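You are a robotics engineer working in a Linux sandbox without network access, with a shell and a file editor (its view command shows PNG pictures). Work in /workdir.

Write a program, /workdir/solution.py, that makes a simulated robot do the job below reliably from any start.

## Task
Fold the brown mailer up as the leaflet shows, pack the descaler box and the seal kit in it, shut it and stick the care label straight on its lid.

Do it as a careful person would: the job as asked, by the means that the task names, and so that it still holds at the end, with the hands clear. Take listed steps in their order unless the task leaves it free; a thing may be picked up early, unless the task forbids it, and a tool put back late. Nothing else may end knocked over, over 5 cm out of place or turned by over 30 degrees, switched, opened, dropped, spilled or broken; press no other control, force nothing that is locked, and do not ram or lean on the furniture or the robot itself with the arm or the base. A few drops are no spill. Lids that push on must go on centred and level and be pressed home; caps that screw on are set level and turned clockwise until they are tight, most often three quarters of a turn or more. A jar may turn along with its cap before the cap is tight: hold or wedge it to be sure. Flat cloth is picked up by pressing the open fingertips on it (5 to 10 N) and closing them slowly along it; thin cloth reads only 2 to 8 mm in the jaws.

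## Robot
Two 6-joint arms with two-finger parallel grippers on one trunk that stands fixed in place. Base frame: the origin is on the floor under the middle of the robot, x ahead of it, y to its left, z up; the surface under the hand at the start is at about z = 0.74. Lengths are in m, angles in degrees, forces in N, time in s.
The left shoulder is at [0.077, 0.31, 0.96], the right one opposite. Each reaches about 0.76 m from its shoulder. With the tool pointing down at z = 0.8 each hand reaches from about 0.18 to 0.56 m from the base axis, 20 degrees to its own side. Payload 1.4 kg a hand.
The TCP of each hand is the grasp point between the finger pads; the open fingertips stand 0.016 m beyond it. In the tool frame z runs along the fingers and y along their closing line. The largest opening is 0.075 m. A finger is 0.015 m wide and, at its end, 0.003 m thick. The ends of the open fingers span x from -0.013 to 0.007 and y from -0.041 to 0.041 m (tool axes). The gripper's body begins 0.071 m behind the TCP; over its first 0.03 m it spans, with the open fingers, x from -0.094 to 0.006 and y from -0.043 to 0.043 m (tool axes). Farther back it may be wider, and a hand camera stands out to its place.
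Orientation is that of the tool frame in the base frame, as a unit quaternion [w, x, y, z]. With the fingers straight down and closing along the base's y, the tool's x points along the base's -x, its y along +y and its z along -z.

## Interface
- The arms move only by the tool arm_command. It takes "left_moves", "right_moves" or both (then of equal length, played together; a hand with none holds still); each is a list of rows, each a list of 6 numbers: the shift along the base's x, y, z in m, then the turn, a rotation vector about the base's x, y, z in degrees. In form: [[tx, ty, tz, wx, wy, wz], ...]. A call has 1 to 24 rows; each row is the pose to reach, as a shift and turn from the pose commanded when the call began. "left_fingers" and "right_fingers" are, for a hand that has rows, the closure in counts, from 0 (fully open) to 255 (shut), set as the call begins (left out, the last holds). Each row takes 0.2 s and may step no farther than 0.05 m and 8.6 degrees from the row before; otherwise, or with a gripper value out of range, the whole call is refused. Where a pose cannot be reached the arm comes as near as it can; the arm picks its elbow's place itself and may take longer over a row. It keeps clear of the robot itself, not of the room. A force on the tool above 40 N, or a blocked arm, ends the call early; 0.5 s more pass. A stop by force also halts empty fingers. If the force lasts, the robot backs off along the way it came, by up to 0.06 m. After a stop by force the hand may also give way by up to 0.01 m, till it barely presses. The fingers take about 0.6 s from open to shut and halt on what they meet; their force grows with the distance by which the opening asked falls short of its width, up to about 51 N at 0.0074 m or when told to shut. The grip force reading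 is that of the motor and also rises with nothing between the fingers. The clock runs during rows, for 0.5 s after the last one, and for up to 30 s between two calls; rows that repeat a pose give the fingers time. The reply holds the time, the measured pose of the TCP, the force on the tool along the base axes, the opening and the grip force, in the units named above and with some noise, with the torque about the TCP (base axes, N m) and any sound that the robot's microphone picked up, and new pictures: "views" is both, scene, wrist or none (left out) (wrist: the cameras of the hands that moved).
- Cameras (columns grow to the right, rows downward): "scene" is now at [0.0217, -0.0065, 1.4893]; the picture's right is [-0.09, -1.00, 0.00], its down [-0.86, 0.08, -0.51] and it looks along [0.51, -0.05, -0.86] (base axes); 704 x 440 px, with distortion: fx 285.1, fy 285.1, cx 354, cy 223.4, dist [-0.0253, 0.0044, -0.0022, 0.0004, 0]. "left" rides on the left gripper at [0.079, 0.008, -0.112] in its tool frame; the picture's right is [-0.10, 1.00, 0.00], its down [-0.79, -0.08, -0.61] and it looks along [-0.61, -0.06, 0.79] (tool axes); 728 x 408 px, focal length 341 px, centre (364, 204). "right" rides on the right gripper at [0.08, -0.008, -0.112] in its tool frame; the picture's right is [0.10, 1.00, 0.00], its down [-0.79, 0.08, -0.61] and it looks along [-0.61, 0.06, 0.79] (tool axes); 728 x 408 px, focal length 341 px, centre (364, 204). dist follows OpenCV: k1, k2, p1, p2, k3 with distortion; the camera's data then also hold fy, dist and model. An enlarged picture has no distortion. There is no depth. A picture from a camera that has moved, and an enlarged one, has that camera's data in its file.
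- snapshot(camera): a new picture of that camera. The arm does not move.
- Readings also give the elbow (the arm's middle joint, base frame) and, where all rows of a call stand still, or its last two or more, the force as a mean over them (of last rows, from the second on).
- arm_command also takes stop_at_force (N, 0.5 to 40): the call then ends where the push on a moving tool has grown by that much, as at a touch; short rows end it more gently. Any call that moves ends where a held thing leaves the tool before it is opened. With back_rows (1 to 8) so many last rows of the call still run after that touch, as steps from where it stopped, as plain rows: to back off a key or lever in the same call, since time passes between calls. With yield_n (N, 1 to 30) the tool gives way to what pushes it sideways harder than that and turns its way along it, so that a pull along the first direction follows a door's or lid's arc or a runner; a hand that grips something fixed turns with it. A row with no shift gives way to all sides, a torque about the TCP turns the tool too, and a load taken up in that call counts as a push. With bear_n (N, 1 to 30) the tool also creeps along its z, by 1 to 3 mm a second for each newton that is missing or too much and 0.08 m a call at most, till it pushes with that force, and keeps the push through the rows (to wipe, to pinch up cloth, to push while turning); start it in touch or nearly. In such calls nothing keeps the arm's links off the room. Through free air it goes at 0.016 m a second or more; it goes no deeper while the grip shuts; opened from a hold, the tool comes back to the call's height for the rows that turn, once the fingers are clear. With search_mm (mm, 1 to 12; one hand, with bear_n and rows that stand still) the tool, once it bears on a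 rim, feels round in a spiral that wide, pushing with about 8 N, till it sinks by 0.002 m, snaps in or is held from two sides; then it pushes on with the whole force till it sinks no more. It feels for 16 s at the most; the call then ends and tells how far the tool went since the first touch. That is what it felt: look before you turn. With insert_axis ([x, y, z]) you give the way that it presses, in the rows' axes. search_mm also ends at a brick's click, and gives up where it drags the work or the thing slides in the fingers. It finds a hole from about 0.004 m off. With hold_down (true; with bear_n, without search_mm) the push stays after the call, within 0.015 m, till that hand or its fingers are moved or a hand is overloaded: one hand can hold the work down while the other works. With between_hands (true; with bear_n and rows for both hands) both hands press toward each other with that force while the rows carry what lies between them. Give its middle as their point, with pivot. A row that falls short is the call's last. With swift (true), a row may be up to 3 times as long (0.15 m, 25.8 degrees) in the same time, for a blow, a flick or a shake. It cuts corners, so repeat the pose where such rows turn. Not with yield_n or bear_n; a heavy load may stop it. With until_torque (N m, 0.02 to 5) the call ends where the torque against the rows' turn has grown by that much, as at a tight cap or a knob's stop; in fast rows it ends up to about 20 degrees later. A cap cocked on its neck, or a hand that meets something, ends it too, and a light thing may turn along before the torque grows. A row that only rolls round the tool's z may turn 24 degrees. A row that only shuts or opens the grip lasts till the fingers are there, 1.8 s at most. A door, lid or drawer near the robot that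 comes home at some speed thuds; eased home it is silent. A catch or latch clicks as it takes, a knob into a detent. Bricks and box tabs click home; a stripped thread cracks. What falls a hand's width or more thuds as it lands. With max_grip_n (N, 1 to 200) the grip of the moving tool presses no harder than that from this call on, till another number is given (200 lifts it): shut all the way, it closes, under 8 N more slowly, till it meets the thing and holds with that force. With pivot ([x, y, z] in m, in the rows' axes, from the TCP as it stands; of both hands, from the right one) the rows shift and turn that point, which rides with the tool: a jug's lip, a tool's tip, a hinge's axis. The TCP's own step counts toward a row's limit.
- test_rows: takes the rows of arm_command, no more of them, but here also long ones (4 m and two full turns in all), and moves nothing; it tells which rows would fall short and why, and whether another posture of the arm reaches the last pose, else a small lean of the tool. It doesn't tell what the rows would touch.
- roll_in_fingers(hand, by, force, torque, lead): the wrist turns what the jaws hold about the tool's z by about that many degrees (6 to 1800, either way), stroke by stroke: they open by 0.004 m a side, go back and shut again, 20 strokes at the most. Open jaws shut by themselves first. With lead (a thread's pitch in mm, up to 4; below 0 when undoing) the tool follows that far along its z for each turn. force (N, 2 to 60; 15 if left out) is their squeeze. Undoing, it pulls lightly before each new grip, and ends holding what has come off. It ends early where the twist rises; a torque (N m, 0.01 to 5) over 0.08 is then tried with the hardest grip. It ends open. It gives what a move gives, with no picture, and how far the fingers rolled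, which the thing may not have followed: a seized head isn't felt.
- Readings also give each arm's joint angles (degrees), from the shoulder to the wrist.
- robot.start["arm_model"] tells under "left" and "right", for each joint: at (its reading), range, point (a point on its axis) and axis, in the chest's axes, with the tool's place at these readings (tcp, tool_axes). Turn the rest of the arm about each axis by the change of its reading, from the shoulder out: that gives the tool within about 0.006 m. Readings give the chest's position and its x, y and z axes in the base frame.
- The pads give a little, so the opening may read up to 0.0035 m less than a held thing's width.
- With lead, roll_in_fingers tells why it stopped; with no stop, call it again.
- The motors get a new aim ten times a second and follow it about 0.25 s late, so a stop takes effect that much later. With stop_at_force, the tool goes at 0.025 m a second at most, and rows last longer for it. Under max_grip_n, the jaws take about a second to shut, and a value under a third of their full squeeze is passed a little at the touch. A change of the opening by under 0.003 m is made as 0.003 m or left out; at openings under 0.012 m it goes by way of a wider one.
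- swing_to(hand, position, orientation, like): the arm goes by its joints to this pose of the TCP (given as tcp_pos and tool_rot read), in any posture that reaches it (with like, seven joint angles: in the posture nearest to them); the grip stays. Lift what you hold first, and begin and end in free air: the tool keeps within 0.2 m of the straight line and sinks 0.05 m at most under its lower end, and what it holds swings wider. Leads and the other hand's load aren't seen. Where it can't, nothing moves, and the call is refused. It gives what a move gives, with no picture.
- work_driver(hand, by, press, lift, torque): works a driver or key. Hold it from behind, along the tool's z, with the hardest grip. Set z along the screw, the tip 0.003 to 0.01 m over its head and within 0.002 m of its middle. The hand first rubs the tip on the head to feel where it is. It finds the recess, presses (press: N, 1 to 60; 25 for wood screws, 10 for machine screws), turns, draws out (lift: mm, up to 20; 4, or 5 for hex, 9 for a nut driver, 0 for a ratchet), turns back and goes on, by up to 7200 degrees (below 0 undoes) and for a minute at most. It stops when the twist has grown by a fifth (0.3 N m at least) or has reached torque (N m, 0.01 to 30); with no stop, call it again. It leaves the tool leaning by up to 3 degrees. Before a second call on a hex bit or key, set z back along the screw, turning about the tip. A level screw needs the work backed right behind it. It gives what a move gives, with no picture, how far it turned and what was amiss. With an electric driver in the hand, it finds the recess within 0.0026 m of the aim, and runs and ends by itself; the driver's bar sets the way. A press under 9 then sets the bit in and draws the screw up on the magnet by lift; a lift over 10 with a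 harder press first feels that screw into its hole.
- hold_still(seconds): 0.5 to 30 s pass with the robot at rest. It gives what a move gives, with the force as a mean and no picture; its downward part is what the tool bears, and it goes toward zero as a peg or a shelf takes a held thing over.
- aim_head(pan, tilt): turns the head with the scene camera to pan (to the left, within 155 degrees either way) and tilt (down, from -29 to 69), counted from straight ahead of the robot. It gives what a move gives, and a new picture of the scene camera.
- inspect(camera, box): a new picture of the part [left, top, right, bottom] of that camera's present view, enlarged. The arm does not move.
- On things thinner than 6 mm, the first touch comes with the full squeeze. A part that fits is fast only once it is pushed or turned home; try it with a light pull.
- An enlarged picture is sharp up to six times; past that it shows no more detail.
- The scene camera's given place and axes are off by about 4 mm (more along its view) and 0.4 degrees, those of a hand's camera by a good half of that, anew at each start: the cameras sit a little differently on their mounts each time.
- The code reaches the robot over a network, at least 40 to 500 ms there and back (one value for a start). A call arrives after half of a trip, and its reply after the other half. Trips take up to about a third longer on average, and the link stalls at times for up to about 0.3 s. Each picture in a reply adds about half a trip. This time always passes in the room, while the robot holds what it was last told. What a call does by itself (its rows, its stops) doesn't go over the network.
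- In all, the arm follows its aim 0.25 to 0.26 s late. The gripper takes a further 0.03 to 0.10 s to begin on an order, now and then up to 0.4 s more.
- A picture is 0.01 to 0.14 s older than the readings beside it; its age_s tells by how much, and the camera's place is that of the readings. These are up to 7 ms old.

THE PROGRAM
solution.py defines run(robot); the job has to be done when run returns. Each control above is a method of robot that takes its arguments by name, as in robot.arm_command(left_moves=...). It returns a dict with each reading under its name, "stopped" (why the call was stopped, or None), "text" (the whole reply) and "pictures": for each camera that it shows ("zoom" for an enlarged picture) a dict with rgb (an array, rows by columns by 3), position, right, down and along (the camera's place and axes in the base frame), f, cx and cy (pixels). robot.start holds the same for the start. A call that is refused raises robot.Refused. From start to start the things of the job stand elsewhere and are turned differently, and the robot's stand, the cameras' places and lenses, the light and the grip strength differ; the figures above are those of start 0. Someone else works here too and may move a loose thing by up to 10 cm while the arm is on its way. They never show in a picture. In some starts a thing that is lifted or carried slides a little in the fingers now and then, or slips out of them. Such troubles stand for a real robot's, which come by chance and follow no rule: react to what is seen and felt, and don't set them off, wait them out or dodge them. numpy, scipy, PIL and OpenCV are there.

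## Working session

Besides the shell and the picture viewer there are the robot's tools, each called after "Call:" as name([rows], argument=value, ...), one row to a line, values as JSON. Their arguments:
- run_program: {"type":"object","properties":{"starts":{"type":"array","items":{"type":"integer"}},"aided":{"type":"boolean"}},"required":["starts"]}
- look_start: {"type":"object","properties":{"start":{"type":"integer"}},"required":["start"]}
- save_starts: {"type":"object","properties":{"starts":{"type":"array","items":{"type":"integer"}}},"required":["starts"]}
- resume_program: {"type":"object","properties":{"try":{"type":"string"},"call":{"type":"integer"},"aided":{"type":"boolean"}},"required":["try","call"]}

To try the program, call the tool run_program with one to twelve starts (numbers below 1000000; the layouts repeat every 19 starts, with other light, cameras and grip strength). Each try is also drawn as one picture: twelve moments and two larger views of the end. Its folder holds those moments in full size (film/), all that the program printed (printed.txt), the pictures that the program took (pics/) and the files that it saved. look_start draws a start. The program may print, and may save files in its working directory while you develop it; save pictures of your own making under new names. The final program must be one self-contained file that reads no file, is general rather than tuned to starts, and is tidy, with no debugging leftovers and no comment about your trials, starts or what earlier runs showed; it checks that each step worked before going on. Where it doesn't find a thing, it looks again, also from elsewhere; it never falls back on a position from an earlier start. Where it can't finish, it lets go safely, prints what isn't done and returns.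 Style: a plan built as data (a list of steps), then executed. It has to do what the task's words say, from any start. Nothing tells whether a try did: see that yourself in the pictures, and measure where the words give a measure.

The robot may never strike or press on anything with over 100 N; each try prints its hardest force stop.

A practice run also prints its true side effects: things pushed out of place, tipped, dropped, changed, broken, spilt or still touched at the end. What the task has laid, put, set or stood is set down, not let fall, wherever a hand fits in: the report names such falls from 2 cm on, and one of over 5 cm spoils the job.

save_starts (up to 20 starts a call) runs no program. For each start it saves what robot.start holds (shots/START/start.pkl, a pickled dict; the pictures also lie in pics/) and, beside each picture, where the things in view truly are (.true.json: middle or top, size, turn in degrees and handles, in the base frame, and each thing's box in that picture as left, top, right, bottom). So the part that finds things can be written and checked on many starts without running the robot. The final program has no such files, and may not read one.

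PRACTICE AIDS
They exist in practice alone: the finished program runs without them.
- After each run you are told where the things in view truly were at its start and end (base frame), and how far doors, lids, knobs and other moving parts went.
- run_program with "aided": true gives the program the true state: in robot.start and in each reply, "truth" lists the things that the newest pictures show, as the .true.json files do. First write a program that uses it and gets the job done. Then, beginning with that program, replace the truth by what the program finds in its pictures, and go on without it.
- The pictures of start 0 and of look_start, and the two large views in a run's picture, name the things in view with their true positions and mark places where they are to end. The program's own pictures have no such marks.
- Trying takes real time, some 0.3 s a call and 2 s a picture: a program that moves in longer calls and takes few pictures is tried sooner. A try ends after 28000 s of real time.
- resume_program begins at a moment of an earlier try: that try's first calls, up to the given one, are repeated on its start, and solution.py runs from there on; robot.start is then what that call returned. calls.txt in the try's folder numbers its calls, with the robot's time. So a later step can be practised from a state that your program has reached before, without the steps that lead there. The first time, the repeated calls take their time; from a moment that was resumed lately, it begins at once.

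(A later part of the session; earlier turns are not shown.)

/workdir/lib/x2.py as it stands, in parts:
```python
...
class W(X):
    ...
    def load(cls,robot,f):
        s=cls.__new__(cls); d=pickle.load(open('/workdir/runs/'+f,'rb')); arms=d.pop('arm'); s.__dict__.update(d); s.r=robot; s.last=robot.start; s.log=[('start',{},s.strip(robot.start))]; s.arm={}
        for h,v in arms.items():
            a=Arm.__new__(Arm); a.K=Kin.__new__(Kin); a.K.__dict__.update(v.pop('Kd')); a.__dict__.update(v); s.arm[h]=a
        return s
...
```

```bash
cd /workdir && cat lib/x2.py lib/x3.py
```

```text
from scipy.optimize import least_squares
from scipy.ndimage import map_coordinates
ZT=0.74
def cardness(rgb):
    f=cv2.GaussianBlur(rgb.astype(np.float32),(0,0),0.7)+8
    return np.log(f[...,0]/f[...,1])*0.6+np.log(f[...,0]/f[...,2])*0.4, f.mean(2)
def samples(P,step=0.003):
    S=[];T=[]
    for a,b in zip(P,np.roll(P,-1,0)):
        L=np.linalg.norm(b-a)
        if L<0.006: continue
        n=max(1,int(L/step))
        for k in range(n): S.append(a+(b-a)*(k+.5)/n); T.append((b-a)/L)
    return A(S),A(T)
def movecam(c,x):
    d=dict(c); R=rv(x[3:6]); d['position']=c['position']+x[:3]*1e-3
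    for k in('right','down','along'): d[k]=R@c[k]
    return d
def fitflat(c,view,x,prior,ranges):
    """view(x)->(camera, origin, rotation)"""
    S0,T0=samples(flat_outline()); N0=np.cross(T0,[0,0,1]); x0=x.copy()
    cn,br=cardness(c['rgb'])
    def pr(x,P):
        d,o,Rm=view(x); return proj(d,P@Rm.T+o)
    for rg in ranges:
        u=pr(x,S0); t=pr(x,S0+T0*1e-3)-u; t/=np.linalg.norm(t,axis=1)[:,None]; n=np.c_[t[:,1],-t[:,0]]
        n*=np.sign(((pr(x,S0+N0*1e-3)-u)*n).sum(1))[:,None]
        k=np.arange(-rg-3,rg+3.1,0.5); Q=u[:,None]+n[:,None]*k[None,:,None]-0.5
        v=map_coordinates(cn,[Q[...,1],Q[...,0]],order=1,cval=np.nan); b=map_coordinates(br,[Q[...,1],Q[...,0]],order=1,cval=np.nan)
        g=v[:,:-8]-v[:,8:]; g[(np.minimum(b[:,:-8],b[:,8:])<70)|~np.isfinite(g)]=0
        d,o,Rm=view(x)
        i=g.argmax(1); gm=g.max(1); ok=(gm>0.12)&((S0@Rm.T+o-d['position'])@d['along']>0.02)
        wg=np.clip(g-0.6*gm[:,None],0,None)*(np.abs(np.arange(g.shape[1])[None]-i[:,None])<8); off=(wg*k[4:-4]).sum(1)/(wg.sum(1)+1e-9)
        tg=u+n*off[:,None]
        if ok.sum()<30: return None
        f=lambda x:np.r_[((pr(x,S0[ok])-tg[ok])*n[ok]).sum(1),(x-x0)/prior]
        r=least_squares(f,x,loss='cauchy',f_scale=max(0.5,rg/6)); x=r.x
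    res=r.fun[:-len(x)]
    return x,int((np.abs(res)<1).sum()),r.jac.T@r.jac
KP=A([80,80,80,20,10,10.])
BAND=A([.14,.4,.24,.33,.22,.18])
class Arm:
    PRIOR=A([.7,.7,.7,2,2,2.5]+[6,6,4,.6,.6,.6]+[2,2,2,.22,.22,.22]+[.06,.08,.35])
    def __init__(s,h,start):
        s.h=h; s.K=Kin(start['arm_model'][h],A(start['chest position'])); s.th=np.zeros(len(s.PRIOR)); s.obs=[]
        s.q=s.K.q0.copy(); s.dir=np.zeros(6); s.bias=np.zeros(6); s.goal=None
    def grav(s,q):
        p,R,P,W=s.K.fk(q,True)
        com=A([(P[1]+P[2])/2,(P[2]+P[3])/2,(P[3]+P[4])/2,P[5],P[5]+R[:,2]*0.05]); m=A([1.47,.98,.47,.4,.6])
        return A([np.cross(com[j-1:]-P[j],[0,0,-9.81])@W[j]@m[j-1:] for j in(1,2,3)])
    def fk(s,q,th=None,g=None):
        th=s.th if th is None else th; q=q+th[:6]; q[1:4]+=th[18:21]*(s.grav(q) if g is None else g)
        p,R=s.K.fk(q); B=rv(th[9:12]); o=s.K.pt[1]
        return o+th[6:9]*1e-3+B@(p-o),B@R
    def jq(s,r):
        return s.K.ik(A(r[s.h+'_tcp_pos']),q2R(r[s.h+'_tool_rot']),A(r[s.h+'_joint angles'])[s.K.ix],n=3)[0]
    def pose(s,r): return s.fk(s.jq(r))
    def ik(s,p,R,q):
        for _ in range(3):
            pn,Rn=s.K.fk(q); pt,Rt=s.fk(q)
            q,e=s.K.ik(pn+p-pt,R@Rt.T@Rn,q)
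        return q,e
    def camera(s,c,r,th=None,q=None,g=None):
        th=s.th if th is None else th; q=s.jq(r) if q is None else q
        p0,R0=A(r[s.h+'_tcp_pos']),s.K.fk(q)[1]; p,R=s.fk(q,th,g); d=dict(c)
        d['position']=p+R@(R0.T@(c['position']-p0)+th[12:15]*1e-3); M=R@rv(th[15:18])@R0.T
        for k in('right','down','along'): d[k]=M@c[k]
        return d
    def see(s,r,o,Rm):
        c=r['pictures'][s.h]; c0=s.camera(c,r)
        fit=fitflat(c,lambda x:(movecam(c0,x),o,Rm),np.zeros(6),A([20,20,20,4,4,4.]),(40,25,12,6,4,3) if len(s.obs)<3 else (15,8,4,3))
        if fit is None or fit[1]<140: print('  cal: bad view'); return None
        x,n,I=fit; d=movecam(c0,x); del d['rgb']
        lever=(s.pose(r)[0]-d['position'])*1e3*np.pi/180; G=np.eye(6); G[:3,3:]=-np.cross(np.eye(3),lever).T
        C=np.linalg.inv(I)*1.0+G@np.diag(A([.5,.5,.4,.12,.12,.12])**2)@G.T
        q=s.jq(r)
        s.obs.append(({k:v for k,v in c.items() if k!='rgb'},{s.h+'_tcp_pos':r[s.h+'_tcp_pos']},q,s.grav(q),d,np.linalg.inv(np.linalg.cholesky(C))))
        s.solve(); return (x[:3]+np.cross(x[3:],lever)).round(1),x[3:].round(2),n
    def solve(s):
        ax=lambda c:A([c['right'],c['down'],c['along']]).T
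        def f(th):
            out=[(th-s.MEAN)/s.PRIOR]
            for c,r,q,g,d,W in s.obs:
                e=s.camera(c,r,th,q,g); M=ax(e)@ax(d).T
                out.append(W@np.r_[(e['position']-d['position'])*1e3,np.degrees(A([M[2,1]-M[1,2],M[0,2]-M[2,0],M[1,0]-M[0,1]])/2)])
            return np.concatenate(out)
        s.th=least_squares(f,s.th,loss='soft_l1',f_scale=2,max_nfev=6).x
    MEAN=A([0]*18+[.05,.08,.35])
TIP=A([0.0005,0,0.016])
class W(X):
    def __init__(s,robot):
        X.__init__(s,robot); s.arm={h:Arm(h,robot.start) for h in('left','right')}; s.scx=np.zeros(6); s.o=None
        for h,a in s.arm.items(): a.goal=a.pose(s.last)
    def dump(s,name='state'):
        pickle.dump({k:v for k,v in s.__dict__.items() if k not in('r','last','log','arm')}|{'arm':{h:{k:v for k,v in a.__dict__.items() if k!='K'}|{'Kd':a.K.__dict__} for h,a in s.arm.items()}},open(f'{name}_{s.n}.pkl','wb'))
    @classmethod
    def load(cls,robot,f):
        s=cls.__new__(cls); d=pickle.load(open('/workdir/runs/'+f,'rb')); arms=d.pop('arm'); s.__dict__.update(d); s.r=robot; s.last=robot.start; s.log=[('start',{},s.strip(robot.start))]; s.arm={}
        for h,v in arms.items():
            a=Arm.__new__(Arm); a.K=Kin.__new__(Kin); a.K.__dict__.update(v.pop('Kd')); a.__dict__.update(v); s.arm[h]=a
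        return s
    def tip(s,h):
        p,R=s.arm[h].pose(s.last); return p+R@s.pt(h),R
    def pt(s,h): return getattr(s.arm[h],'pt',TIP)
    def use(s,h,y=0,x=0,z=0): s.arm[h].pt=TIP+A([x,y,z])*1e-3
    def B(s,u,v,z): return s.o*[1,1,0]+s.Rm@A([u,v,z])*1e-3+[0,0,ZT]
    def toB(s,p): return (p-s.o*[1,1,0]-[0,0,ZT])@s.Rm*1e3
    def plan(s,h,wps,step,deg):
        a=s.arm[h]; TIP=s.pt(h); p,R=a.goal; p=p+R@TIP; F=getattr(a,'F',np.zeros(3)); out=[]
        for wp in wps:
            p1=A(wp[0],float); R1=R if wp[1] is None else wp[1]; w=rvec(R1@R.T); F1=s.Rm@A(wp[2],float) if len(wp)>2 else np.zeros(3)
            n=int(max(1,np.ceil(np.linalg.norm(p1-p)/step-1e-6),np.ceil(np.linalg.norm(w)/deg-1e-6),np.ceil(np.linalg.norm(F1-F)/2)))
            out+=[(p+(p1-p)*k/n,rv(w*k/n)@R,F+(F1-F)*k/n) for k in range(1,n+1)]; p,R,F=p1,R1,F1
        return [(p-R@TIP,R,F) for p,R,F in out]
    def mv(s,left=None,right=None,lf=None,rf=None,step=0.025,deg=5,views=None,hold=0,**kw):
        P={h:s.plan(h,w,step,deg) for h,w in(('left',left),('right',right)) if w is not None}
        C={}
        for h,path in P.items():
            a=s.arm[h]; C[h]=[]
            for p,R,F in path:
                q,e=a.ik(p,R,a.q)
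                if e>2e-3: print('  IK fail',h,s.toB(p).round(),q.round(),round(e,4))
                a.dir=np.clip(a.dir+(q-a.q)/0.15,-1,1); a.q=q
                push=np.degrees(a.K.jac(q).T@np.r_[F,np.cross(R@s.pt(h),F)]/KP)
                C[h].append(a.K.fk(np.clip(q+a.dir*BAND+a.bias+push,a.K.lim[:,0]+.1,a.K.lim[:,1]-.1)))
            a.goal=path[-1][:2]; a.F=path[-1][2]
        r=s.go(left=C.get('left'),right=C.get('right'),lf=lf,rf=rf,step=0.049,deg=8.5,views=views,hold=hold,**kw)
        if r['stopped']:
            for h in P: s.arm[h].goal=s.arm[h].pose(s.last); s.arm[h].q=s.arm[h].jq(s.last)
        return r
    def rep(s,tag='',hs=('left','right')):
        out=f'#{s.n} {tag}'
        for h in hs:
            p,R=s.tip(h); g,Rg=s.arm[h].goal
            out+=f' | {h[0]} {np.round(s.toB(p),1)} e{np.round((p-g-Rg@s.pt(h))@s.Rm*1e3,1)} F{np.round(A(s.last[h+"_wrist_force"])@s.Rm,1)} w{s.last[h+"_grip_width"]*1e3:.1f}'
        print(out)
    def zoom(s,P=None,m=5):
        if P is None: P=[s.B(u,v,z) for u in(-200,200) for v in(-105,250) for z in(0,)]+[s.B(0,50,200)]
        s.truth={}
        r=s.call('inspect',camera='scene',box=boxof(s.sc,P,m)); return movecam(r['pictures']['zoom'],s.scx)
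    def angs(s,pr=True):
        a={n:s.truth['brown mailer '+t]['now'] for n,t in TNAME.items() if 'brown mailer '+t in s.truth}; m=s.truth.get('brown mailer',{})
        if pr: print('    ang',' '.join(f'{k}={v:.0f}' for k,v in a.items() if abs(v)>0.6),'| at',m.get('centre'),m.get('yaw'),m.get('tilt'))
        return a
    def locate(s,first=False):
        c=s.zoom([s.B(u,v,0) for u in(-205,205) for v in(-110,110)]+[s.B(u,250,0) for u in(-125,125)],m=10); o,Rm=s.o,s.Rm
        view=lambda x:(movecam(c,x[3:]),o+[x[0]*1e-3,x[1]*1e-3,0],Rz(x[2])@Rm)
        k=1 if first else 1e-3
        x,n,I=fitflat(c,view,np.zeros(9),A([50,50,10]+list(k*A([3,3,4,.3,.3,.3]))),(30,15,8,4,3))
        _,s.o,s.Rm=view(x)
        if first: s.scx=x[3:]
        print('locate',s.o,np.degrees(np.arctan2(s.Rm[1,0],s.Rm[0,0])).round(2),n,x[3:].round(2))
PARK={'left':([0.27,0.40,0.93],DOWN),'right':([0.27,-0.40,0.93],DOWN)}
def tool(yaw,tx=0,ty=0): return rv([tx,ty,0])@Rz(yaw)@DOWN
def calibrate(x):
    m=x.truth['brown mailer']; c=A(m['centre']); x.o=c*[1,1,0]+[0,0,0.7408]; x.Rm=Rz(m['yaw'])
    x.mv(left=[PARK['left']],right=[PARK['right']])
    r=x.call('aim_head',pan=float(np.degrees(np.arctan2(c[1],c[0])))/2,tilt=62); x.sc=r['pictures']['scene']
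    x.locate(True); mid=x.B(0,45,0)
    for h,sg in(('right',1),('left',-1)):
        for yaw,tx,ty,d in[(0,15,-10,.12),(-30,30,0,.09),(20,0,-25,.08),(60,35,5,.10),(100,10,-25,.09),(130,25,10,.1),(80,-15,0,.09),(30,-10,15,.1)]:
            R=tool(sg*yaw,sg*tx,ty); al=R@A([-.35,0,.94]); cam=mid-al*(d+.12)/-al[2]; p=cam-R@A([.08,0,-.128])
            q,e=x.arm[h].ik(p-R@TIP,R,x.arm[h].q)
            if e>1e-4 or p[2]<0.78: print('skip',h,yaw,p); continue
            r=x.mv(**{h:[(p,R)]},views='wrist',deg=7,step=.035,hold=1); print(h,yaw,x.arm[h].see(r,x.o,x.Rm),end=''); x.rep(hs=[h])
        print(x.arm[h].th.round(2))
        x.mv(**{h:[(x.tip(h)[0]*[1,1,0]+[0,0,.88],None),PARK[h]]})

c_=lambda a:np.cos(np.radians(a)); s_=lambda a:np.sin(np.radians(a))
def pr(x,tag,keys=None,hs=('left','right')):
    a=x.angs(0); m=x.truth.get('brown mailer',{}); out=f'#{x.n} {tag}'
    for h in hs: out+=f' {h[0]}{x.toB(x.tip(h)[0]).round(0).astype(int)}F{(A(x.last[h+"_wrist_force"])@x.Rm).round(0).astype(int)}'
    out+=' '+' '.join(f'{k}={v:.0f}' for k,v in a.items() if (abs(v)>0.9 if keys is None else k in keys))
    if m: out+=f' @{x.toB(A(m["centre"])).round(0).astype(int)} {(m["yaw"]-np.degrees(np.arctan2(x.Rm[1,0],x.Rm[0,0]))+180)%360-180:.0f} t{m["tilt"]}'
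    print(out); return a
def retruth(x):
    m=x.truth['brown mailer']; x.o=A(m['centre'])*[1,1,0]+[0,0,.7408]; x.Rm=Rz(m['yaw'])
def run(robot):
    x=W.load(robot,STATE) if STATE else W(robot); t0=time.time()
    try: main(x)
    finally: x.save(); x.dump(); print('end call',x.n,'real',round(time.time()-t0))
from collections import namedtuple
import re
Z=A([0,0,1.])
HAND={1:'right',-1:'left'}; SD={1:'R',-1:'L'}
Way=namedtuple('Way','p o F pt',defaults=((0,0,0),(0,0,0),(0,0)))
def Move(ways,jaw=None,step=25,hold=0,tag=None,**kw): return dict(ways=ways,jaw=jaw or {},step=step,hold=hold,tag=tag,kw=kw)
def one(sg,ways,jaw=None,**k): return Move({sg:ways},None if jaw is None else {sg:jaw},**k)
def world(x,sg,w):
    m=A([sg,1,1.]); yaw,tu,tv=w.o
    return x.B(*(A(w.p)*m)),x.Rm@rv([0,sg*tu,0])@rv([-tv,0,0])@Rz(90+sg*yaw)@DOWN,x.Rm@(A(w.F)*m),TIP+A([w.pt[0],sg*w.pt[1],0])*1e-3
def rows(x,sg,ways,state,step,deg=6):
    """state: tcp,R,F -> list of (tcp,R,F,pt)"""
    p,R,F=state; out=[]
    for w in ways:
        if isinstance(w,(int,float)): out.append(None); p1=p*[1,1,0]+[0,0,ZT+w*1e-3]-(R@TIP)*[0,0,1]; R1=R; F1=np.zeros(3); pt=np.zeros(3); out.pop()
        else: p1,R1,F1,pt=world(x,sg,w)
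        p=p+R@pt; t=rvec(R1@R.T)
        n=int(max(1,np.ceil(np.linalg.norm(p1-p)/step*1e3-1e-6),np.ceil(np.linalg.norm(t)/deg-1e-6),np.ceil(np.linalg.norm(F1-F)/2.5)))
        for k in range(1,n+1):
            Rk=rv(t*k/n)@R; out.append((p+(p1-p)*k/n-Rk@pt,Rk,F+(F1-F)*k/n,pt))
        p,R,F=out[-1][:3]
    return out
def play(x,moves,quiet=False):
    for m in moves:
        C={}
        for sg,ways in m['ways'].items():
            a=x.arm[HAND[sg]]; path=rows(x,sg,ways,(*a.goal,getattr(a,'Fw',np.zeros(3))),m['step']); c=C[HAND[sg]]=[]
            for p,R,F,pt in path:
                q,e=a.ik(p,R,a.q)
                if e>2e-3: raise RuntimeError(f'IK {m["tag"]} {sg} {x.toB(p).round()} {q.round()}')
                a.dir=np.clip(a.dir+(q-a.q)/0.15,-1,1); a.q=q
                push=np.degrees(a.K.jac(q).T@np.r_[F,np.cross(R@pt,F)]/KP)
                c.append(a.K.fk(np.clip(q+a.dir*BAND+a.bias+push,a.K.lim[:,0]+.1,a.K.lim[:,1]-.1)))
            a.goal=path[-1][:2]; a.Fw=path[-1][2]; a.pt=path[-1][3] if path[-1][3].any() else TIP
        J={sg:round(255*(1-w/75)) for sg,w in m['jaw'].items()}
        x.go(left=C.get('left'),right=C.get('right'),lf=J.get(-1),rf=J.get(1),step=.049,deg=8.5,hold=m['hold'],**m['kw'])
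        if m['tag'] and not quiet:
            out=f"#{x.n} {m['tag']}"
            for sg in m['ways']:
                h=HAND[sg]; a=x.arm[h]; p=x.tip(h)[0]; out+=f' {h[0]}{x.toB(p).round().astype(int)}e{((p-a.goal[0]-a.goal[1]@a.pt)@x.Rm*1e3).round().astype(int)}'
            print(out,angs(x))
def angs(x):
    a=x.angs(0); m=x.truth.get('brown mailer'); out=' '.join(f'{k}={v:.0f}' for k,v in a.items() if abs(v)>1.4)
    if m:
        d=x.toB(A(m['centre'])); dy=(m['yaw']-np.degrees(np.arctan2(x.Rm[1,0],x.Rm[0,0]))+180)%360-180
        if np.abs(d[:2]).max()>2 or abs(dy)>1.2 or m['tilt']: out+=f' @{d.round().astype(int)} {dy:.0f} t{m["tilt"]}'
    return out
def dry(x,moves):
    st={sg:(*x.arm[HAND[sg]].goal,np.zeros(3)) for sg in(1,-1)}; L=[]
    for i,m in enumerate(moves):
        P={sg:rows(x,sg,w,st[sg],40,12) for sg,w in m['ways'].items()}
        for k in range(max(map(len,P.values()))):
            for sg in P: st[sg]=P[sg][min(k,len(P[sg])-1)][:3]
            L.append((i,m['tag'],dict(st)))
    bad=0
    for j in range(0,len(L),21):
        k={}
        for sg in(1,-1):
            a=x.arm[HAND[sg]]; p0,R0=x.cmd[HAND[sg]]; q=a.q; out=[]
            for i,tag,s in L[j:j+21]:
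                q,e=a.ik(*s[sg][:2],q); p,R=a.K.fk(q); out.append([float(v) for v in(*(p-p0),*rvec(R@R0.T))])
                if e>2e-3: print(' dry IK',i,tag,sg,x.toB(s[sg][0]).round(),q.round()); bad+=1; break
            out+=out[-1:]*(len(L[j:j+21])-len(out)); k[HAND[sg]+'_moves']=[[out[0][0],out[0][1]-sg*.08,out[0][2]+.05]+out[0][3:]]+out
        t=x.r.test_rows(**k)['text']; x.ntest=getattr(x,'ntest',0)+1
        for hand,rs,n,why in re.findall(r'(\w+) hand would fall short: row ([\d, ]+) \(row (\d+): ([^;]*);',t):
            rs=[int(r) for r in rs.split(',') if int(r)>1]
            if rs: i,tag,s=L[j+rs[0]-2]; print(' dry',hand,'move',i,tag,len(rs),why[:40],x.toB(s[1][0]).round(),x.toB(s[-1][0]).round()); bad+=1
    if bad: raise RuntimeError('dry')
def park(*sgs): return [Move({sg:[120,Way((230,-50,130),(0,10,0))] for sg in sgs})]
def hold(sg,u,v,o,N=24): return [one(sg,[Way((u,v,100),o),Way((u,v,10),o),Way((u,v,3),o),Way((u,v,3),o,(0,0,-N))],0)]
def unhold(sg): return [one(sg,[4,100])]
class Flap:
    def __init__(s,sg,name,O,e,L,yaw,k,lean=0):
        s.sg=sg; s.name=name; s.O=A([*O,0]); s.e=A([*e,0.]); s.L=L; s.yaw=yaw; s.lean=lean; s.k=k; s.w=75
        s.side=np.sign(A([-c_(yaw),-s_(yaw),0])@s.e)
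    def o(s,t): return (s.yaw,t*s.e[0]+s.lean*abs(s.e[1]),t*s.e[1]-s.lean*abs(s.e[0]))
    def at(s,d,z,t=3,Fd=0,Fz=0): return Way(s.O+s.e*d+Z*z,s.o(t),Fd*s.e+Fz*Z,(0,s.side*s.w/2))
    def mv(s,w,**k): return one(s.sg,w,**k)
    def land(s): L=s.L; return [s.at(L+8,8),s.at(L+4,3),s.at(L+4,0,3,0,-3)]
    def push(s,F=4.5): L=s.L; return [s.at(L,0,3,-F,-3),s.at(L,0,3,-F-1.5,-3),s.at(L,0,3,-F)]
    def lift(s,top=30,F=4.5):
        L=s.L; s.w=75
        return [s.mv([s.at(L+12,80),s.at(L+10,15)],jaw=75),s.mv(s.land(),step=5),
            s.mv(s.push(F)+[s.at(L,2.5,3,-F)]*2+[s.at(L+1,2.5),s.at(L+3,0,3,0,-3)],step=2),
            s.mv(s.push(F)+[s.at(L*c_(a),L*s_(a),3,-F*c_(a),-F*s_(a)*.5) for a in(2,4,6,8,11,14,18,22,26,30,35,40,45) if a<=top],step=8,hold=2,tag='lift '+s.name),
            s.mv([s.at(L+8,L*s_(top))],tag='rel')]
    def arc(s,a,t,ov,load=1,Fin=0):
        m=max(a,90-t); f=load*s.k*np.radians(min(.55*a+3,75))/(s.L-ov)*1e3; fin=Fin*np.clip((70-a)/25,0,1)
        return s.at(s.L*c_(a)-ov*c_(m)+1*s_(m),max(0,.75+s.L*s_(a)-ov*s_(m)-1.5*c_(m)*(a>90)),t,-f*s_(a)-fin*c_(a),f*c_(a)-fin*s_(a))
    def fold(s,a0,a1,T=20,ov=10,Fin=3): return [s.arc(a,float(np.interp(a,[10,40,120,170],[3,T,T,12])),ov,1,Fin) for a in np.r_[np.arange(a0,a1,8),a1]]
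    def back(s,a0,a1,ov=10): return [s.arc(a,15,ov,(a-a1)/(a0-a1)) for a in np.linspace(a0,a1,6)]
```

```bash
cd /workdir && cat lib/x4.py; cat exp/e28.py; cat tools/chk.py
```

```text
def State(**ang): return dict(state=ang)
def Touch(*names): return dict(touch=names)
def home(yaw=0,z=115): return Way((190,-20,z),(yaw,22,0))
def hold(sg,u,v,o,N=24,z=3): return [one(sg,[Way((u,v,90),o),Way((u,v,z+7),o),Way((u,v,z),o),Way((u,v,z),o,(0,0,-N))],0)]
def unhold(sg,z=4): return [one(sg,[z,90])]
class Flap(Flap):
    def lift(s,top=45,F=4.5):
        L=s.L; s.w=75
        return [s.mv([s.at(L+12,80),s.at(L+10,15)],jaw=75),s.mv(s.land(),step=5),
            s.mv(s.push(F)+[s.at(L,2.5,3,-F)]*2+[s.at(L+1,2.5),s.at(L+3,0,3,0,-3)],step=2),
            s.mv(s.push(F)+[s.at(L*c_(a),L*s_(a),3,-F*c_(a),-F*s_(a)*.5) for a in(2,4,6,8,11,14,18,22,26,30,35,40,45) if a<=top],step=8,hold=2),
            s.mv([s.at(L*c_(a)+k,L*s_(a),3,-F) for a,F,k in((36,2,0),(28,1,0),(22,0,0),(16,0,2),(14,0,10))],step=3),s.mv([80],tag='lift '+s.name)]
    def bite(s,t=22):
        L=s.L; s.w=0
        return [s.mv([s.at(L+14,80,t)],jaw=0),s.mv([s.at(L+14,12,t)]),s.mv([s.at(L+8,4,t),s.at(L-2,4,t,-1)],step=4)]
    def arc(s,a,t=22,Fin=0,f=.7,ov=9):
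        m=max(a,100-t); return s.at(s.L*c_(a)-ov*c_(m)+2.5*s_(m),max(1,.75+s.L*s_(a)-ov*s_(m)-2*c_(m)*(a>90)),t,-f*s_(a)-Fin*c_(a),f*c_(a)-Fin*s_(a))
def side(sg): return Flap(sg,'side',(141,-15),(1,0),58.6,0,.04)
def front(sg): return Flap(sg,'front',(50,-46),(0,-1),57.8,90,.136)
def wing(sg): return Flap(sg,'wing',(72.8,158),(1,0),49.7,0,.07,15)
def lidway(w,rho,t=50,f=.5,u=58,lean=0):
    n=A([0,-s_(w),c_(w)]); return Way(A([u,46+rho*c_(w),.75+rho*s_(w)])-n*(6*s_(w)+2*abs(c_(w))+.75),(0,t,lean),f*n)
def backwall(sg):
    W=lambda u,z,t,F=0:Way((u,156,z),(0,t,-18),(F,0,0)); g=wing(sg); S=SD[sg]
    up=lambda w,f=.4:(lambda y:y._replace(F=y.F+[np.interp(w,[30,70],[-1.5,0]),0,0]))(lidway(w,np.interp(w,[20,70,90,120],[110,105,85,50]),np.interp(w,[10,40,130,150],[54,50,50,45]),f,np.interp(w,[10,45,80],[75,70,58]),np.interp(w,[20,60],[-18,0])))
    M=[Touch('lid','back','wing'+S,'be'+S)]+g.bite()+[g.mv([g.arc(a,t,1,.4) for a,t in((20,26),(26,32),(32,38))],step=8)]
    M+=[one(sg,[W(98,5,46),W(88,4,52,-1),W(77,4,54,-1.5)],step=5),one(sg,[up(w) for w in(5,10,15,20,30,40)],step=8),one(sg,[up(w) for w in(50,60,70,80,85)],step=12,tag='lid85'),
        one(sg,[lidway(w,105,f=0,u=62) for w in range(75,14,-10)],step=12)]+unhold(-sg)+hold(-sg,126,0,(0,30,0))
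    M+=[one(sg,[lidway(w,105,f=.2,u=62) for w in range(25,76,10)]+[up(w) for w in range(80,131,10)],step=12),
        one(sg,[up(w,f) for w,f in((140,1),(150,2),(158,3),(165,4))],step=10,hold=20),one(sg,[up(165,4)],hold=20,tag='165'),
        one(sg,[lidway(w,48,50,0) for w in range(150,74,-10)],step=8),State(**{'back':90,'lid':3,'wing'+S:27,'beR':-10,'beL':-10}),one(sg,[Way((150,75,70),(0,45,0))],tag='back'),Touch(),one(sg,[Way((190,60,100),(0,35,0)),home()])]
    return M
def frontwall(sg):
    f=front(sg)
    return [one(sg,[home(90),Way((120,-110,100),(90,0,-22))]),Touch('front')]+f.bite()+[f.mv([f.arc(a,22,2) for a in range(16,65,8)],step=8),f.mv([f.arc(a,22) for a in range(72,137,8)],step=8),
        f.mv([f.arc(a,22,0,k) for a,k in((144,1.5),(152,2.5),(160,3.5),(165,4))],step=8,hold=20),f.mv([f.arc(165,22,0,4)],hold=20,tag='165'),f.mv([f.arc(a,22,0,0) for a in range(150,69,-10)]+[90],step=8,tag='front'),
        State(front=88,feR=-10,feL=-10),Touch(),one(sg,[home(90),home()])]
BLADE=A([(a,t*k,-b) for a,b,t in((6.5,0,1.7),(-5.5,0,1.7),(7,8,3.1),(-12.8,8,3.1)) for k in(1,-1)])
def earway(s,e,T,r=32,f=.45,z=None):
    T=A(T,float); h,*o=[np.interp(e,T[:,0],T[:,i]) for i in range(1,5)]
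    d=A([c_(e),-s*s_(e),0]); n=A([-s_(e),-s*c_(e),0]); R=rv([0,o[1],0])@rv([-o[2],0,0])@Rz(90+o[0])@DOWN
    return Way(A([78.4,s*46,h if z is None else z])+r*d-n*((BLADE@R.T@n).max()+.75),o,f*n)
def backear(sg):
    T1=[(0,7,0,40,5),(34,8,0,40,-5),(68,9,0,45,-25),(100,9,0,48,-28)]
    T2=[(34,22,0,42,-12),(60,22,0,46,-24),(90,19,10,48,-30),(100,18,45,45,-30),(112,17,80,35,-28),(130,15,90,5,-26),(165,11,90,0,-28)]; o=(0,40,5); e='be'+SD[sg]
    out=[(90,6,90,5,-12),(120,7,90,0,-20),(150,10,90,0,-26)]
    return [one(sg,[Way((165,75,90),o),Way((155,75,14),o)],0),Touch(e,'out'+SD[sg]),one(sg,[Way((112,72,8),o)]),one(sg,[earway(1,a,T1) for a in np.linspace(-12,104,13)],hold=8,tag='e104'),one(sg,[earway(1,a,T1,f=0) for a in(90,75,60,45,30)]),
        one(sg,[earway(1,a,T2) for a in range(30,101,10)]),one(sg,[earway(1,a,T2) for a in range(110,151,10)]),one(sg,[earway(1,a,T2,f=.9) for a in(158,167)],hold=20,tag='e167'),
        one(sg,[earway(1,a,out,f=0) for a in(150,135,120,105)]+[Way((95,-4,8),(90,5,-10))]),State(**{e:95}),one(sg,[Way((110,-10,40),(90,5,-10)),Way((130,-15,90),(90,10,-5))],tag=e),Touch(),one(sg,[home(90),home()])]
def frontear(sg):
    T=[(-10,7,-55,7,-10),(10,8,-55,7,-14),(30,9,-48,7,-20),(50,10,-45,9,-25),(90,10,-45,21,-26),(130,8,-45,35,-14),(150,6,-42,40,-6),(170,6,-35,35,4)]; e='fe'+SD[sg]; W=lambda a,**k:earway(-1,a,T,36,**k)
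    return [one(sg,[Way((160,-70,100),(-30,10,-5)),Way((125,-80,90),T[0][2:])],0),Touch(e,'out'+SD[sg]),one(sg,[Way((113,-76,8),T[0][2:])]),one(sg,[W(a) for a in range(-20,151,10)]),
        one(sg,[W(a,f=1) for a in(160,170)],hold=15,tag='e170'),one(sg,[W(a,z=5,f=0) for a in range(160,89,-14)]+[Way((100,-15,8),(-45,21,-26))]),State(**{e:97}),one(sg,[Way((125,-15,90),(-45,21,-26))],tag=e),Touch(),one(sg,[home()])]
def nudges(sg):
    o=(90,0,-22); S=SD[sg]
    return [one(sg,[Way((190,90,110),(0,40,0)),lidway(48,100,u=150,f=0)],0),Touch('lid','wing'+S),one(sg,[lidway(48,100,u=62,f=0)]),one(sg,[lidway(w,100,u=62,f=.1) for w in(55,65,75,85,92,96)],step=10),
        one(sg,[lidway(70,100,u=62,f=0),Way((165,95,110),(0,45,0))]),Touch(),one(sg,[Way((190,70,110),(0,35,0)),home(),home(90),Way((120,-100,100),o),Way((50,-80,90),o),Way((50,-76,48),o)]),Touch('front'),
        one(sg,[Way((50,-45,48),o)],step=5),one(sg,[Way((50,-70,48),o),Way((60,-80,90),o)],tag='nudged'),Touch(),one(sg,[Way((120,-100,100),o),home(90),home()])]
def sideway(th,al,r,t,lean=0,w=0,f=.2,v=-4):
    d=A([c_(al),0,s_(al)]); n=A([-s_(al),0,c_(al)]); K=A([80.6+58.1*c_(th),v,.75+58.1*s_(th)])+2.5*A([c_((al+th)/2),0,s_((al+th)/2)])
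    return Way(K+r*d-n*(2.5 if al<150 else 1),(0,t,lean),f*n,(0,w/2))
def sideroll(sg):
    S=SD[sg]
    def early(th,dl,t):
        al=th+dl; m=max(al,100-t); w=sideway(th,al,58,t,v=-15); return w._replace(p=w.p+A([-10*c_(m),0,-10*s_(m)]),F=w.F+A([-.5,0,0]))
    sp=lambda u,z,w:Way((u,-4,z),(0,0,-32),(0,0,0),(0,-w/2)); ip=lambda u,z,t,F:Way((u,-4,z),(0,t,-32),F,(0,6.5))
    M=[Touch('in'+S,'out'+S,'top'+S,'fe'+S,'be'+S)]+side(sg).bite()+[one(sg,[early(*a) for a in((2,14,26),(6,19,32),(11,22,38),(17,25,44),(24,25,46))],step=8,tag='th24')]
    M+=[one(sg,[sideway(th,th+22,r,t,l) for th,r,t,l in((32,47,46,0),(42,47,44,-5),(52,47,38,-12),(62,47,30,-20),(72,47,22,-27),(82,45,14,-30),(88,45,8,-32))],step=10,tag='th88')]
    M+=[one(sg,[sideway(88,110,45,5,-32,48)],48),one(sg,[sideway(90,al,44,0,-32,48,.45) for al in(130,150,170,190,210)],step=10,tag='al210')]
    M+=[one(sg,[sp(83,27,32)],32),one(sg,[sp(83,20,22)],22),one(sg,[sp(83,14,13)],13,tag='13'),one(sg,[ip(72,12,-4,(.5,0,0)),ip(74.5,12,-7,(1,0,0)),ip(74.5,8,-7,(1,0,-2))],hold=2,tag='in')]
    return M+[one(sg,[sp(90,10,24)],24,tag='open'),one(sg,[100],tag='up'),State(**{'out'+S:90,'top'+S:90,'in'+S:90,'fe'+S:90,'be'+S:90}),Touch(),one(sg,[Way((170,-25,110),(0,15,-20)),home(),home(90)])]
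def click(sg,N=8):
    o=(90,26,-8); W=lambda z,F=0:Way((78,-12,z),o,(0,0,-F))
    return [Touch('top'+SD[sg],'out'+SD[sg],'in'+SD[sg]),one(sg,[W(90),W(65)],0),one(sg,[W(60,2),W(60,N)],step=3,hold=2,tag='click')]
def prelifts():
    M=[Touch('base')]+hold(1,45,15,(0,30,0))+[Touch('inL')]+side(-1).lift()+[State(inL=14),Touch('base')]+unhold(1)+[one(1,[home()])]+hold(-1,45,15,(0,30,0))
    return M+[Touch('inR')]+side(1).lift()+[State(inR=14),Touch('front')]+front(1).lift()+[State(front=18),Touch('wingR'),one(1,[home()])]+wing(1).lift()+[State(wingR=14),Touch('base')]+unhold(-1)+hold(-1,35,-12,(0,40,-25))
def angs(x):
    T={t['name']:t for t in x.last.get('truth') or []}; a={n:T['brown mailer '+t] for n,t in TNAME.items() if 'brown mailer '+t in T}; v={n:t['now'] for n,t in a.items()}; m=T.get('brown mailer')
    if m:
        Rm=Rz(m['yaw'])
        for k,par in(('be','back'),('fe','front'),('wing','L')):
            for sd,sg in(('R',1),('L',-1)):
                if k+sd in a and par not in v:
                    ax=-sg*A(a[k+sd]['axis'])@Rm; v[par]=np.degrees(np.arctan2(ax[2],ax[1])) if k!='fe' else np.degrees(np.arctan2(-ax[2],ax[1]))
        if 'L' in v and 'back' in v: v.setdefault('lid',(v['L']-v['back']+90)%360-90)
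        v.pop('L',0)
    old=x.__dict__.setdefault('said',{}); ch={k:v[k] for k in TNAME if k in v and abs(v[k]-old.get(k,0))>1.9}; old.update(ch)
    out=' '.join(f'{k}={a:.0f}' for k,a in ch.items())
    if m:
        d=x.toB(A(m['centre'])); dy=(m['yaw']-np.degrees(np.arctan2(x.Rm[1,0],x.Rm[0,0]))+180)%360-180
        if np.abs(d[:2]).max()>2 or abs(dy)>1.2 or m['tilt']>1: out+=f' @{d.round().astype(int)} {dy:.0f} t{m["tilt"]}'
    return out
_play=play
def play(x,moves):
    for m in moves:
        if 'ways' not in m: continue
        _play(x,[m]); t=[t for t in x.last.get('truth') or [] if t['name']=='brown mailer']
        if t and np.abs(x.toB(A(t[0]['centre']))[:2]).max()>getattr(x,'slip',12): raise RuntimeError('moved')
def stages(x,S):
    for name,M in S:
        x.call('snapshot',camera='scene'); retruth(x); play(x,M); x.dump(name); print('==',name,x.n)
def swap(sg): return [Touch('outL','outR')]+hold(sg,126,0,(0,30,0))+unhold(-sg)+[Touch(),one(-sg,[home()])]
FOLD=[('pre',prelifts()),('back',backwall(1)),('front',frontwall(1)),('earsR',backear(1)+frontear(1)),('swap',swap(1)),('earsL',backear(-1)+frontear(-1)),('nudge',nudges(-1)),('rollL',sideroll(-1)+click(-1,14)+[Touch('outR')]+unhold(1)),('rollR',sideroll(1)+click(1))]
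STATE='021_start14/state_31.pkl'
def main(x):
    play(x,[Move({1:[home()],-1:[home()]})]); stages(x,FOLD); x.zoom()
import sys,pickle,types
exec(open('/workdir/tools/geo.py').read())
import glob
for f in ['x2','x3','x4']+sys.argv[2:]: exec(open(f'/workdir/lib/{f}.py').read())
from scipy.spatial import cKDTree
x=W.__new__(W); x.o=A([.378,-.03,.74]); x.Rm=Rz(-90)
KK={sg:Kin(st['arm_model'][HAND[sg]],A(st['chest position'])) for sg in(1,-1)}
def check(S,ang=None,start=None,lim=7):
    ang=dict(ang or {}); touch=(); jaw={1:0,-1:0}; Q={sg:None for sg in KK}; cache={}
    stt={sg:(lambda p,R,F,pt:(p-R@pt,R,F))(*world(x,sg,(start or {}).get(sg,home()))) for sg in(1,-1)}
    def pts(sg):
        G=cache.setdefault(jaw[sg],gripper(jaw[sg])); p,R,_=stt[sg]
        return x.toB(p+(G*1e-3+[0,0,.016])@R.T),G
    for name,M in S:
        for i,m in enumerate(M):
            if 'state' in m: ang.update(m['state'])
            if 'touch' in m: touch=m['touch']
            if 'ways' not in m: continue
            jaw.update(m['jaw']); P={sg:rows(x,sg,w,stt[sg],min(m['step']*2,20),10) for sg,w in m['ways'].items()}; worst={}
            def note(k,v,l,sg):
                if v<l and v<worst.get(k,(99,))[0]: worst[k]=(round(v),tuple(int(a) for a in x.toB(stt[sg][0]+stt[sg][1]@TIP)))
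            for k in range(max(map(len,P.values()))):
                for sg in P: stt[sg]=P[sg][min(k,len(P[sg])-1)][:3]
                for sg in P:
                    B,G=pts(sg); far=G[:,2]<-14
                    for n,v in clear(B[far],ang,[n for n in PAN if n not in touch]).items(): note(n,v,lim,sg)
                    note('table',B[far,2].min(),6,sg); note('hands',cKDTree(pts(-sg)[0][::3]).query(B[::3])[0].min(),20,sg)
                    q,e=KK[sg].ik(*stt[sg][:2],Q[sg]); Q[sg]=q; note('ik',-e*1e3,-1,sg); note('joint',np.minimum(q-KK[sg].lim[:,0],KK[sg].lim[:,1]-q).min(),6,sg)
            if worst: print(name,i,m['tag'] or '',worst)
exec(sys.argv[1])
```

```bash
cd /workdir && ls runs | tail -8; ls runs/048_start14 runs/048_start14/film runs/048_start14/pics | head -60; ls start0/pics pics | head -30; cat tools/geo.py; cat b.sh; cat exp/e9.py
```

```text
041_start14
042_start14
043_start14
044_start14
045_start14
046_start14
047_start14
048_start14
runs/048_start14:
back_81.pkl
calls.txt
earsL_132.pkl
earsR_110.pkl
film
film.png
front_92.pkl
log.pkl
nudge_142.pkl
pics
pre_64.pkl
printed.txt
rollL_160.pkl
rollR_177.pkl
solution.py
state_178.pkl
swap_114.pkl

runs/048_start14/film:
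00_0s.png
01_23s.png
02_45s.png
03_84s.png
04_105s.png
05_138s.png
06_182s.png
07_224s.png
08_268s.png
09_346s.png
10_405s.png
11_472s.png

runs/048_start14/pics:
045_zoom.json
045_zoom.png
048_scene.json
048_scene.png
091_scene.json
091_scene.png
111_scene.json
111_scene.png
124_scene.json
124_scene.png
145_scene.json
145_scene.png
149_scene.json
149_scene.png
169_scene.json
169_scene.png
180_scene.json
180_scene.png
199_scene.json
199_scene.png
217_zoom.json
217_zoom.png
pics:

start0/pics:
000_left.json
000_left.png
000_right.json
000_right.png
000_scene.json
000_scene.png
import sys,pickle; 
for f in ('x0','x1'): exec(open(f'/workdir/lib/{f}.py').read())
c_=lambda a:np.cos(np.radians(a)); s_=lambda a:np.sin(np.radians(a))
def edge(P,step=4):
    return np.concatenate([np.linspace(a,b,int(np.linalg.norm(np.subtract(b,a))/step)+2) for a,b in zip(P,list(P[1:])+[P[0]])])
BL=[(7,0),(-5.5,0),(-20,16),(-45,46),(-75,64),(-94,76),(-94,87),(7,87),(7,71),(7,29),(7,16)]
def boxpts(lo,hi,step=8):
    g=np.stack(np.meshgrid(*[np.linspace(a,b,int((b-a)/step)+2) for a,b in zip(lo,hi)],indexing='ij'),-1).reshape(-1,3)
    return g[(np.isclose(g,lo)|np.isclose(g,hi)).sum(1)>=2]
def gripper(w=0):
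    E=edge(BL,3); t=np.interp(E[:,1],[0,16,29,71],[1.7,4.5,7,23]); P=[]
    for s in(1,-1):
        for k in(0,1): P.append(np.c_[E[:,0],s*np.minimum(w/2+k*t,max(43,w/2+4)),-E[:,1]])
    P+=[boxpts([-94,-43,-117],[6,43,-87]),boxpts([-76,-33,-200],[-11,33,-117],12),boxpts([58,-25,-150],[100,25,-107])]
    return np.concatenate(P)
def orient(o,sg=1):
    yaw,tu,tv=o; return rv([0,sg*tu,0])@rv([-tv,0,0])@Rz(90+sg*yaw)@DOWN
def pdist(Q,P2):
    a=P2; b=np.roll(P2,-1,0); d=b-a; q=Q[:,None,:2]-a; t=np.clip((q*d).sum(2)/(d*d).sum(1),0,1); e=np.linalg.norm(q-t[...,None]*d,axis=2).min(1)
    cr=((a[:,1]>Q[:,None,1])!=(b[:,1]>Q[:,None,1]))&(Q[:,None,0]<d[:,0]*(Q[:,None,1]-a[:,1])/np.where(d[:,1]==0,1e-9,d[:,1])+a[:,0])
    return np.where(cr.sum(1)%2==1,0,e)
def clear(P,ang,names=None):
    F=frames(ang); out={}
    for n in names or PAN:
        Q=(P-[0,0,.75]-F[n][1]*1e3)@F[n][0]; m=np.abs(Q[:,2])<25
        out[n]=np.hypot(pdist(Q[m],A(PAN[n][3],float)),Q[m,2]).min()-.75 if m.any() else 25
    return out
st=pickle.load(open('/workdir/shots/14/start.pkl','rb')); K=Kin(st['arm_model']['right'],A(st['chest position']))
def reach(p,o,x0,y0,yaw=-90,pt=(0,0,16)):
    Rm=Rz(yaw); R=Rm@orient(o); pw=A([x0,y0,.74])+Rm@A(p)*1e-3-R@A(pt)*1e-3
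    q,e=K.ik(pw,R); return e<1e-3, np.minimum(q-K.lim[:,0],K.lim[:,1]-q).min(), q
#!/bin/bash
cat "$@" > /workdir/solution.py; python3 -m py_compile /workdir/solution.py
STATE='005_start14/state_19.pkl'
def main(x):
    B=x.B; R={'left':tool(0,-10),'right':tool(0,10)}
    P={'left':(-110,0),'right':(110,0)}
    x.mv(**{h:[(B(*P[h],60),R[h])] for h in P},lf=255,rf=255,views='wrist')
    for goal,yaw in[((.38,-.07),-105),((.38,-.07),-90),((.38,-.07),-90)]:
        x.mv(**{h:[(B(*P[h],20),R[h]),(B(*P[h],8),R[h])] for h in P})
        x.mv(**{h:[(B(*P[h],2.5),R[h]),(B(*P[h],2.5),R[h],(0,0,-3))] for h in P},step=.003)
        W_={}
        for h in P:
            p0=B(*P[h],2.5); p1=A([*goal,ZT])+Rz(yaw)@A([*P[h],2.5])*1e-3; d=p1-p0; F=x.Rm.T@(d/max(np.linalg.norm(d),.01)*2.5)+[0,0,-3]
            W_[h]=[(p0+d*1.5*k/12,R[h],F) for k in range(13)]+[(p0+d*1.5,R[h],(0,0,-1)),(p0+d*1.5+[0,0,.02],R[h])]
        x.mv(**W_); pr(x,'slid'); retruth(x); print(x.truth['brown mailer'])
    x.mv(left=[(B(-110,0,80),None),PARK['left']],right=[(B(110,0,80),None),PARK['right']]); retruth(x); x.locate()
```

View /workdir/start0/pics/000_scene.png

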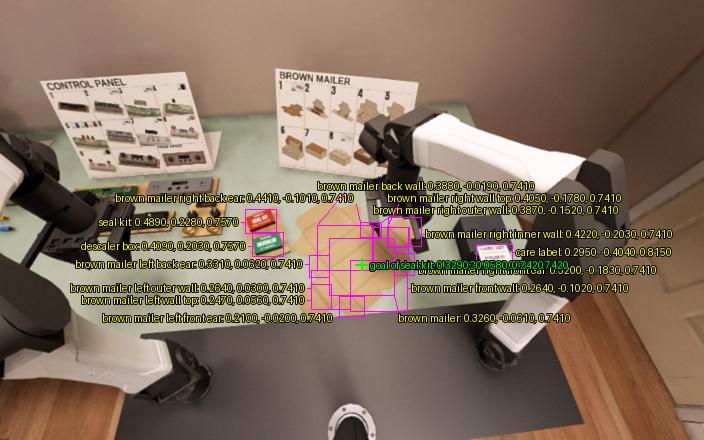

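View /workdir/runs/048_start14/film.png

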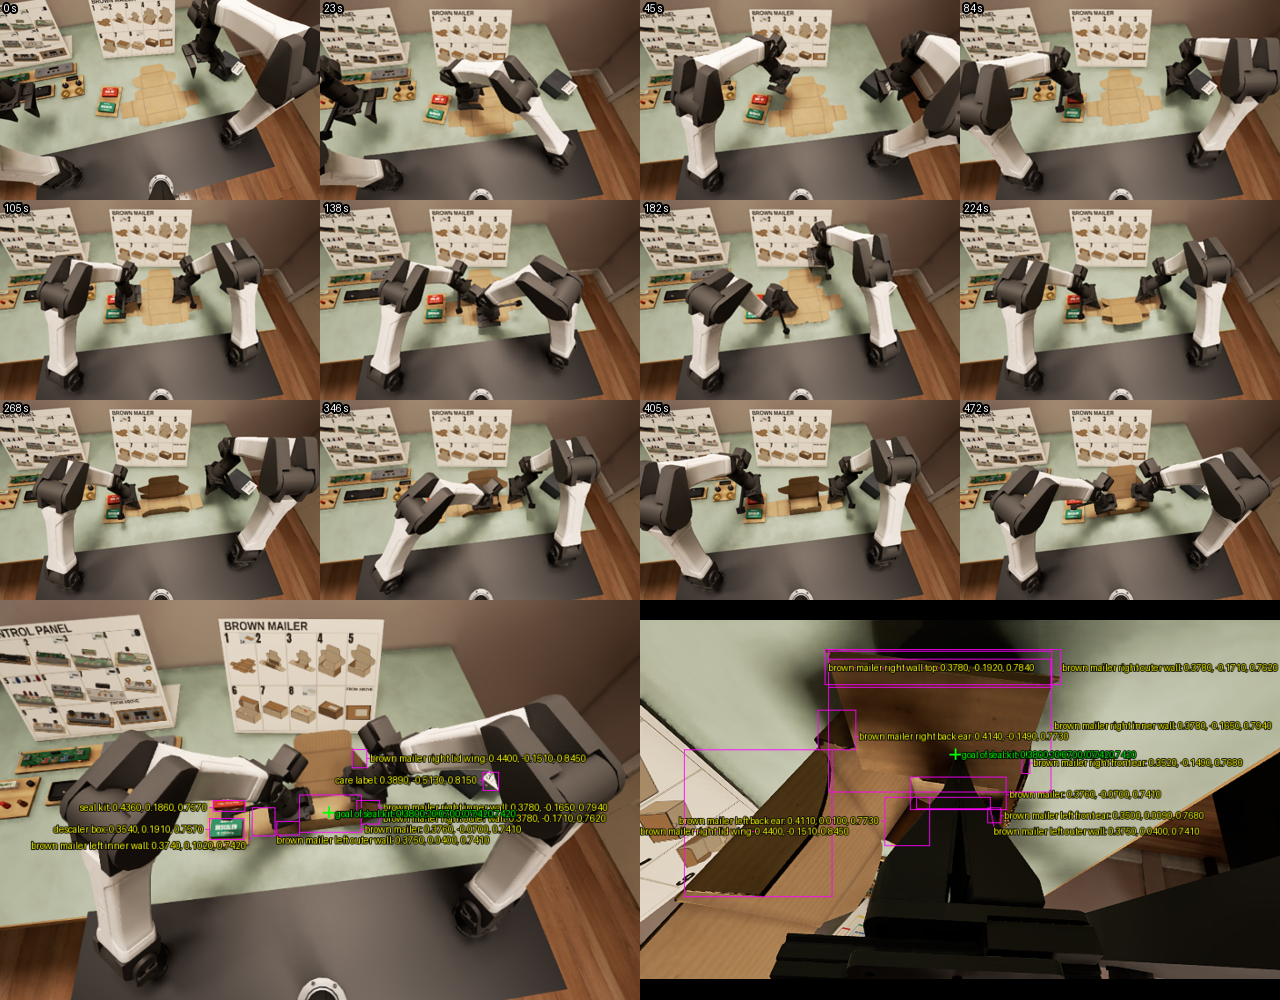

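```bash
cd /workdir && cat runs/048_start14/printed.txt | cut -c1-200 | head -80; python3 -c "
import json
for t in json.load(open('shots/14/pics/000_scene.true.json')): print(json.dumps(t)[:420])
" 2>&1 | head -40; ls shots/14 shots/14/pics
```

```text
#40 lift side l[-171  -16   82]e[ 0 -1  2] 
#49 lift side r[174 -15  79]e[ 3  0 -1] topR=4 inR=10
#55 lift front r[ 52 -74  82]e[2 0 2] front=12
#62 lift wing r[ 95 157  79]e[ 1 -1 -1] wingR=18
== pre 64
#72 lid85 r[71 76 96]e[13 15  6] back=74 lid=6 wingR=28
#78 165 r[56  1 28]e[-2  3 10] back=153 lid=1 beR=-28 beL=-28
#80 back r[151  74  71]e[ 1 -1  1] back=91 beR=-13 beL=-13
== back 81
#90 165 r[52 -5 20]e[ 2 -5  5] front=155 feR=-34 feL=-34
#91 front r[ 51 -67  90]e[ 1 -1  0] front=92 feR=-16 feL=-16
== front 92
#96 e104 r[74 12  7]e[ 1 -2 -2] back=77 beR=95
#100 e167 r[48 36 13]e[0 0 2] back=75 beR=163
#102 beR r[129 -16  90]e[-1 -1  0] beR=94
#107 e170 r[ 43 -34   7]e[-1 -1  1] front=87 feR=172
#109 feR r[125 -15  90]e[0 0 0] feR=98
== earsR 110
== swap 114
#118 e104 l[-75  14   8]e[-2  0 -1] beL=91
#122 e167 l[-49  37  12]e[-1  2  1] back=80 beL=168
#124 beL l[-131  -15   90]e[-1  0  0] beL=97
#129 e170 l[-44 -36   6]e[ 0 -3  0] feL=170
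#131 feL l[-125  -16   91]e[ 0 -1  1] feL=97
== earsL 132
#141 nudged l[-61 -81  91]e[-1 -1  1] front=92 back=92
== nudge 142
#147 th24 l[-168  -17   61]e[ 2 -2  1] 
#148 th88 l[-69  -5 104]e[ 1 -1 -1] 
#150 al210 l[-43  -4  36]e[-3  0 -3] 
#153 13 l[-83  -5  13]e[ 0 -1 -1] 
#154 in l[-82  -6   5]e[-7 -2 -3] front=88 feL=81 beL=88
#155 open l[-99  -6   7]e[-9 -2 -3] 
#156 up l[-80  -3 100]e[-2  1  0] 
#159 click l[-89 -18  45]e[-11  -6 -15] front=92 feL=73
== rollL 160
#165 th24 r[169 -16  61]e[-1 -1  1] outR=18 topR=13 inR=22
#166 th88 r[ 74  -4 105]e[5 0 1] back=74 wingR=104 outR=86 topR=8 inR=14
#168 al210 r[40 -2 40]e[0 2 1] back=70 wingR=63 outR=90 topR=67 inR=56 feL=77
#171 13 r[79 -2 17]e[-4  2  3] feR=94 beR=92 inR=105 feL=88 @[-6 -1  1] 1 t0
#172 in r[71 -2  9]e[-3  2  1] feR=89 beR=89 inR=112 @[-6 -1  1] 1 t0
#173 open r[88 -3 12]e[-2  1  2] inR=105 @[-6 -2  1] 1 t0
#174 up r[ 79  -5 101]e[ 1 -1  1] outR=86 topR=48 inR=82 feL=86 @[-2 -3  1] 1 t0
#177 click r[ 79 -13  60]e[ 1 -1  0] beR=87 outR=45 topR=45 inR=74 @[-2 -4  1] 1 t0
== rollR 177
end call 178 real 269
"time_s"
"things"
shots/14:
pics
start.pkl

shots/14/pics:
000_left.json
000_left.png
000_left.true.json
000_right.json
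000_right.png
000_right.true.json
000_scene.json
000_scene.png
000_scene.true.json
```

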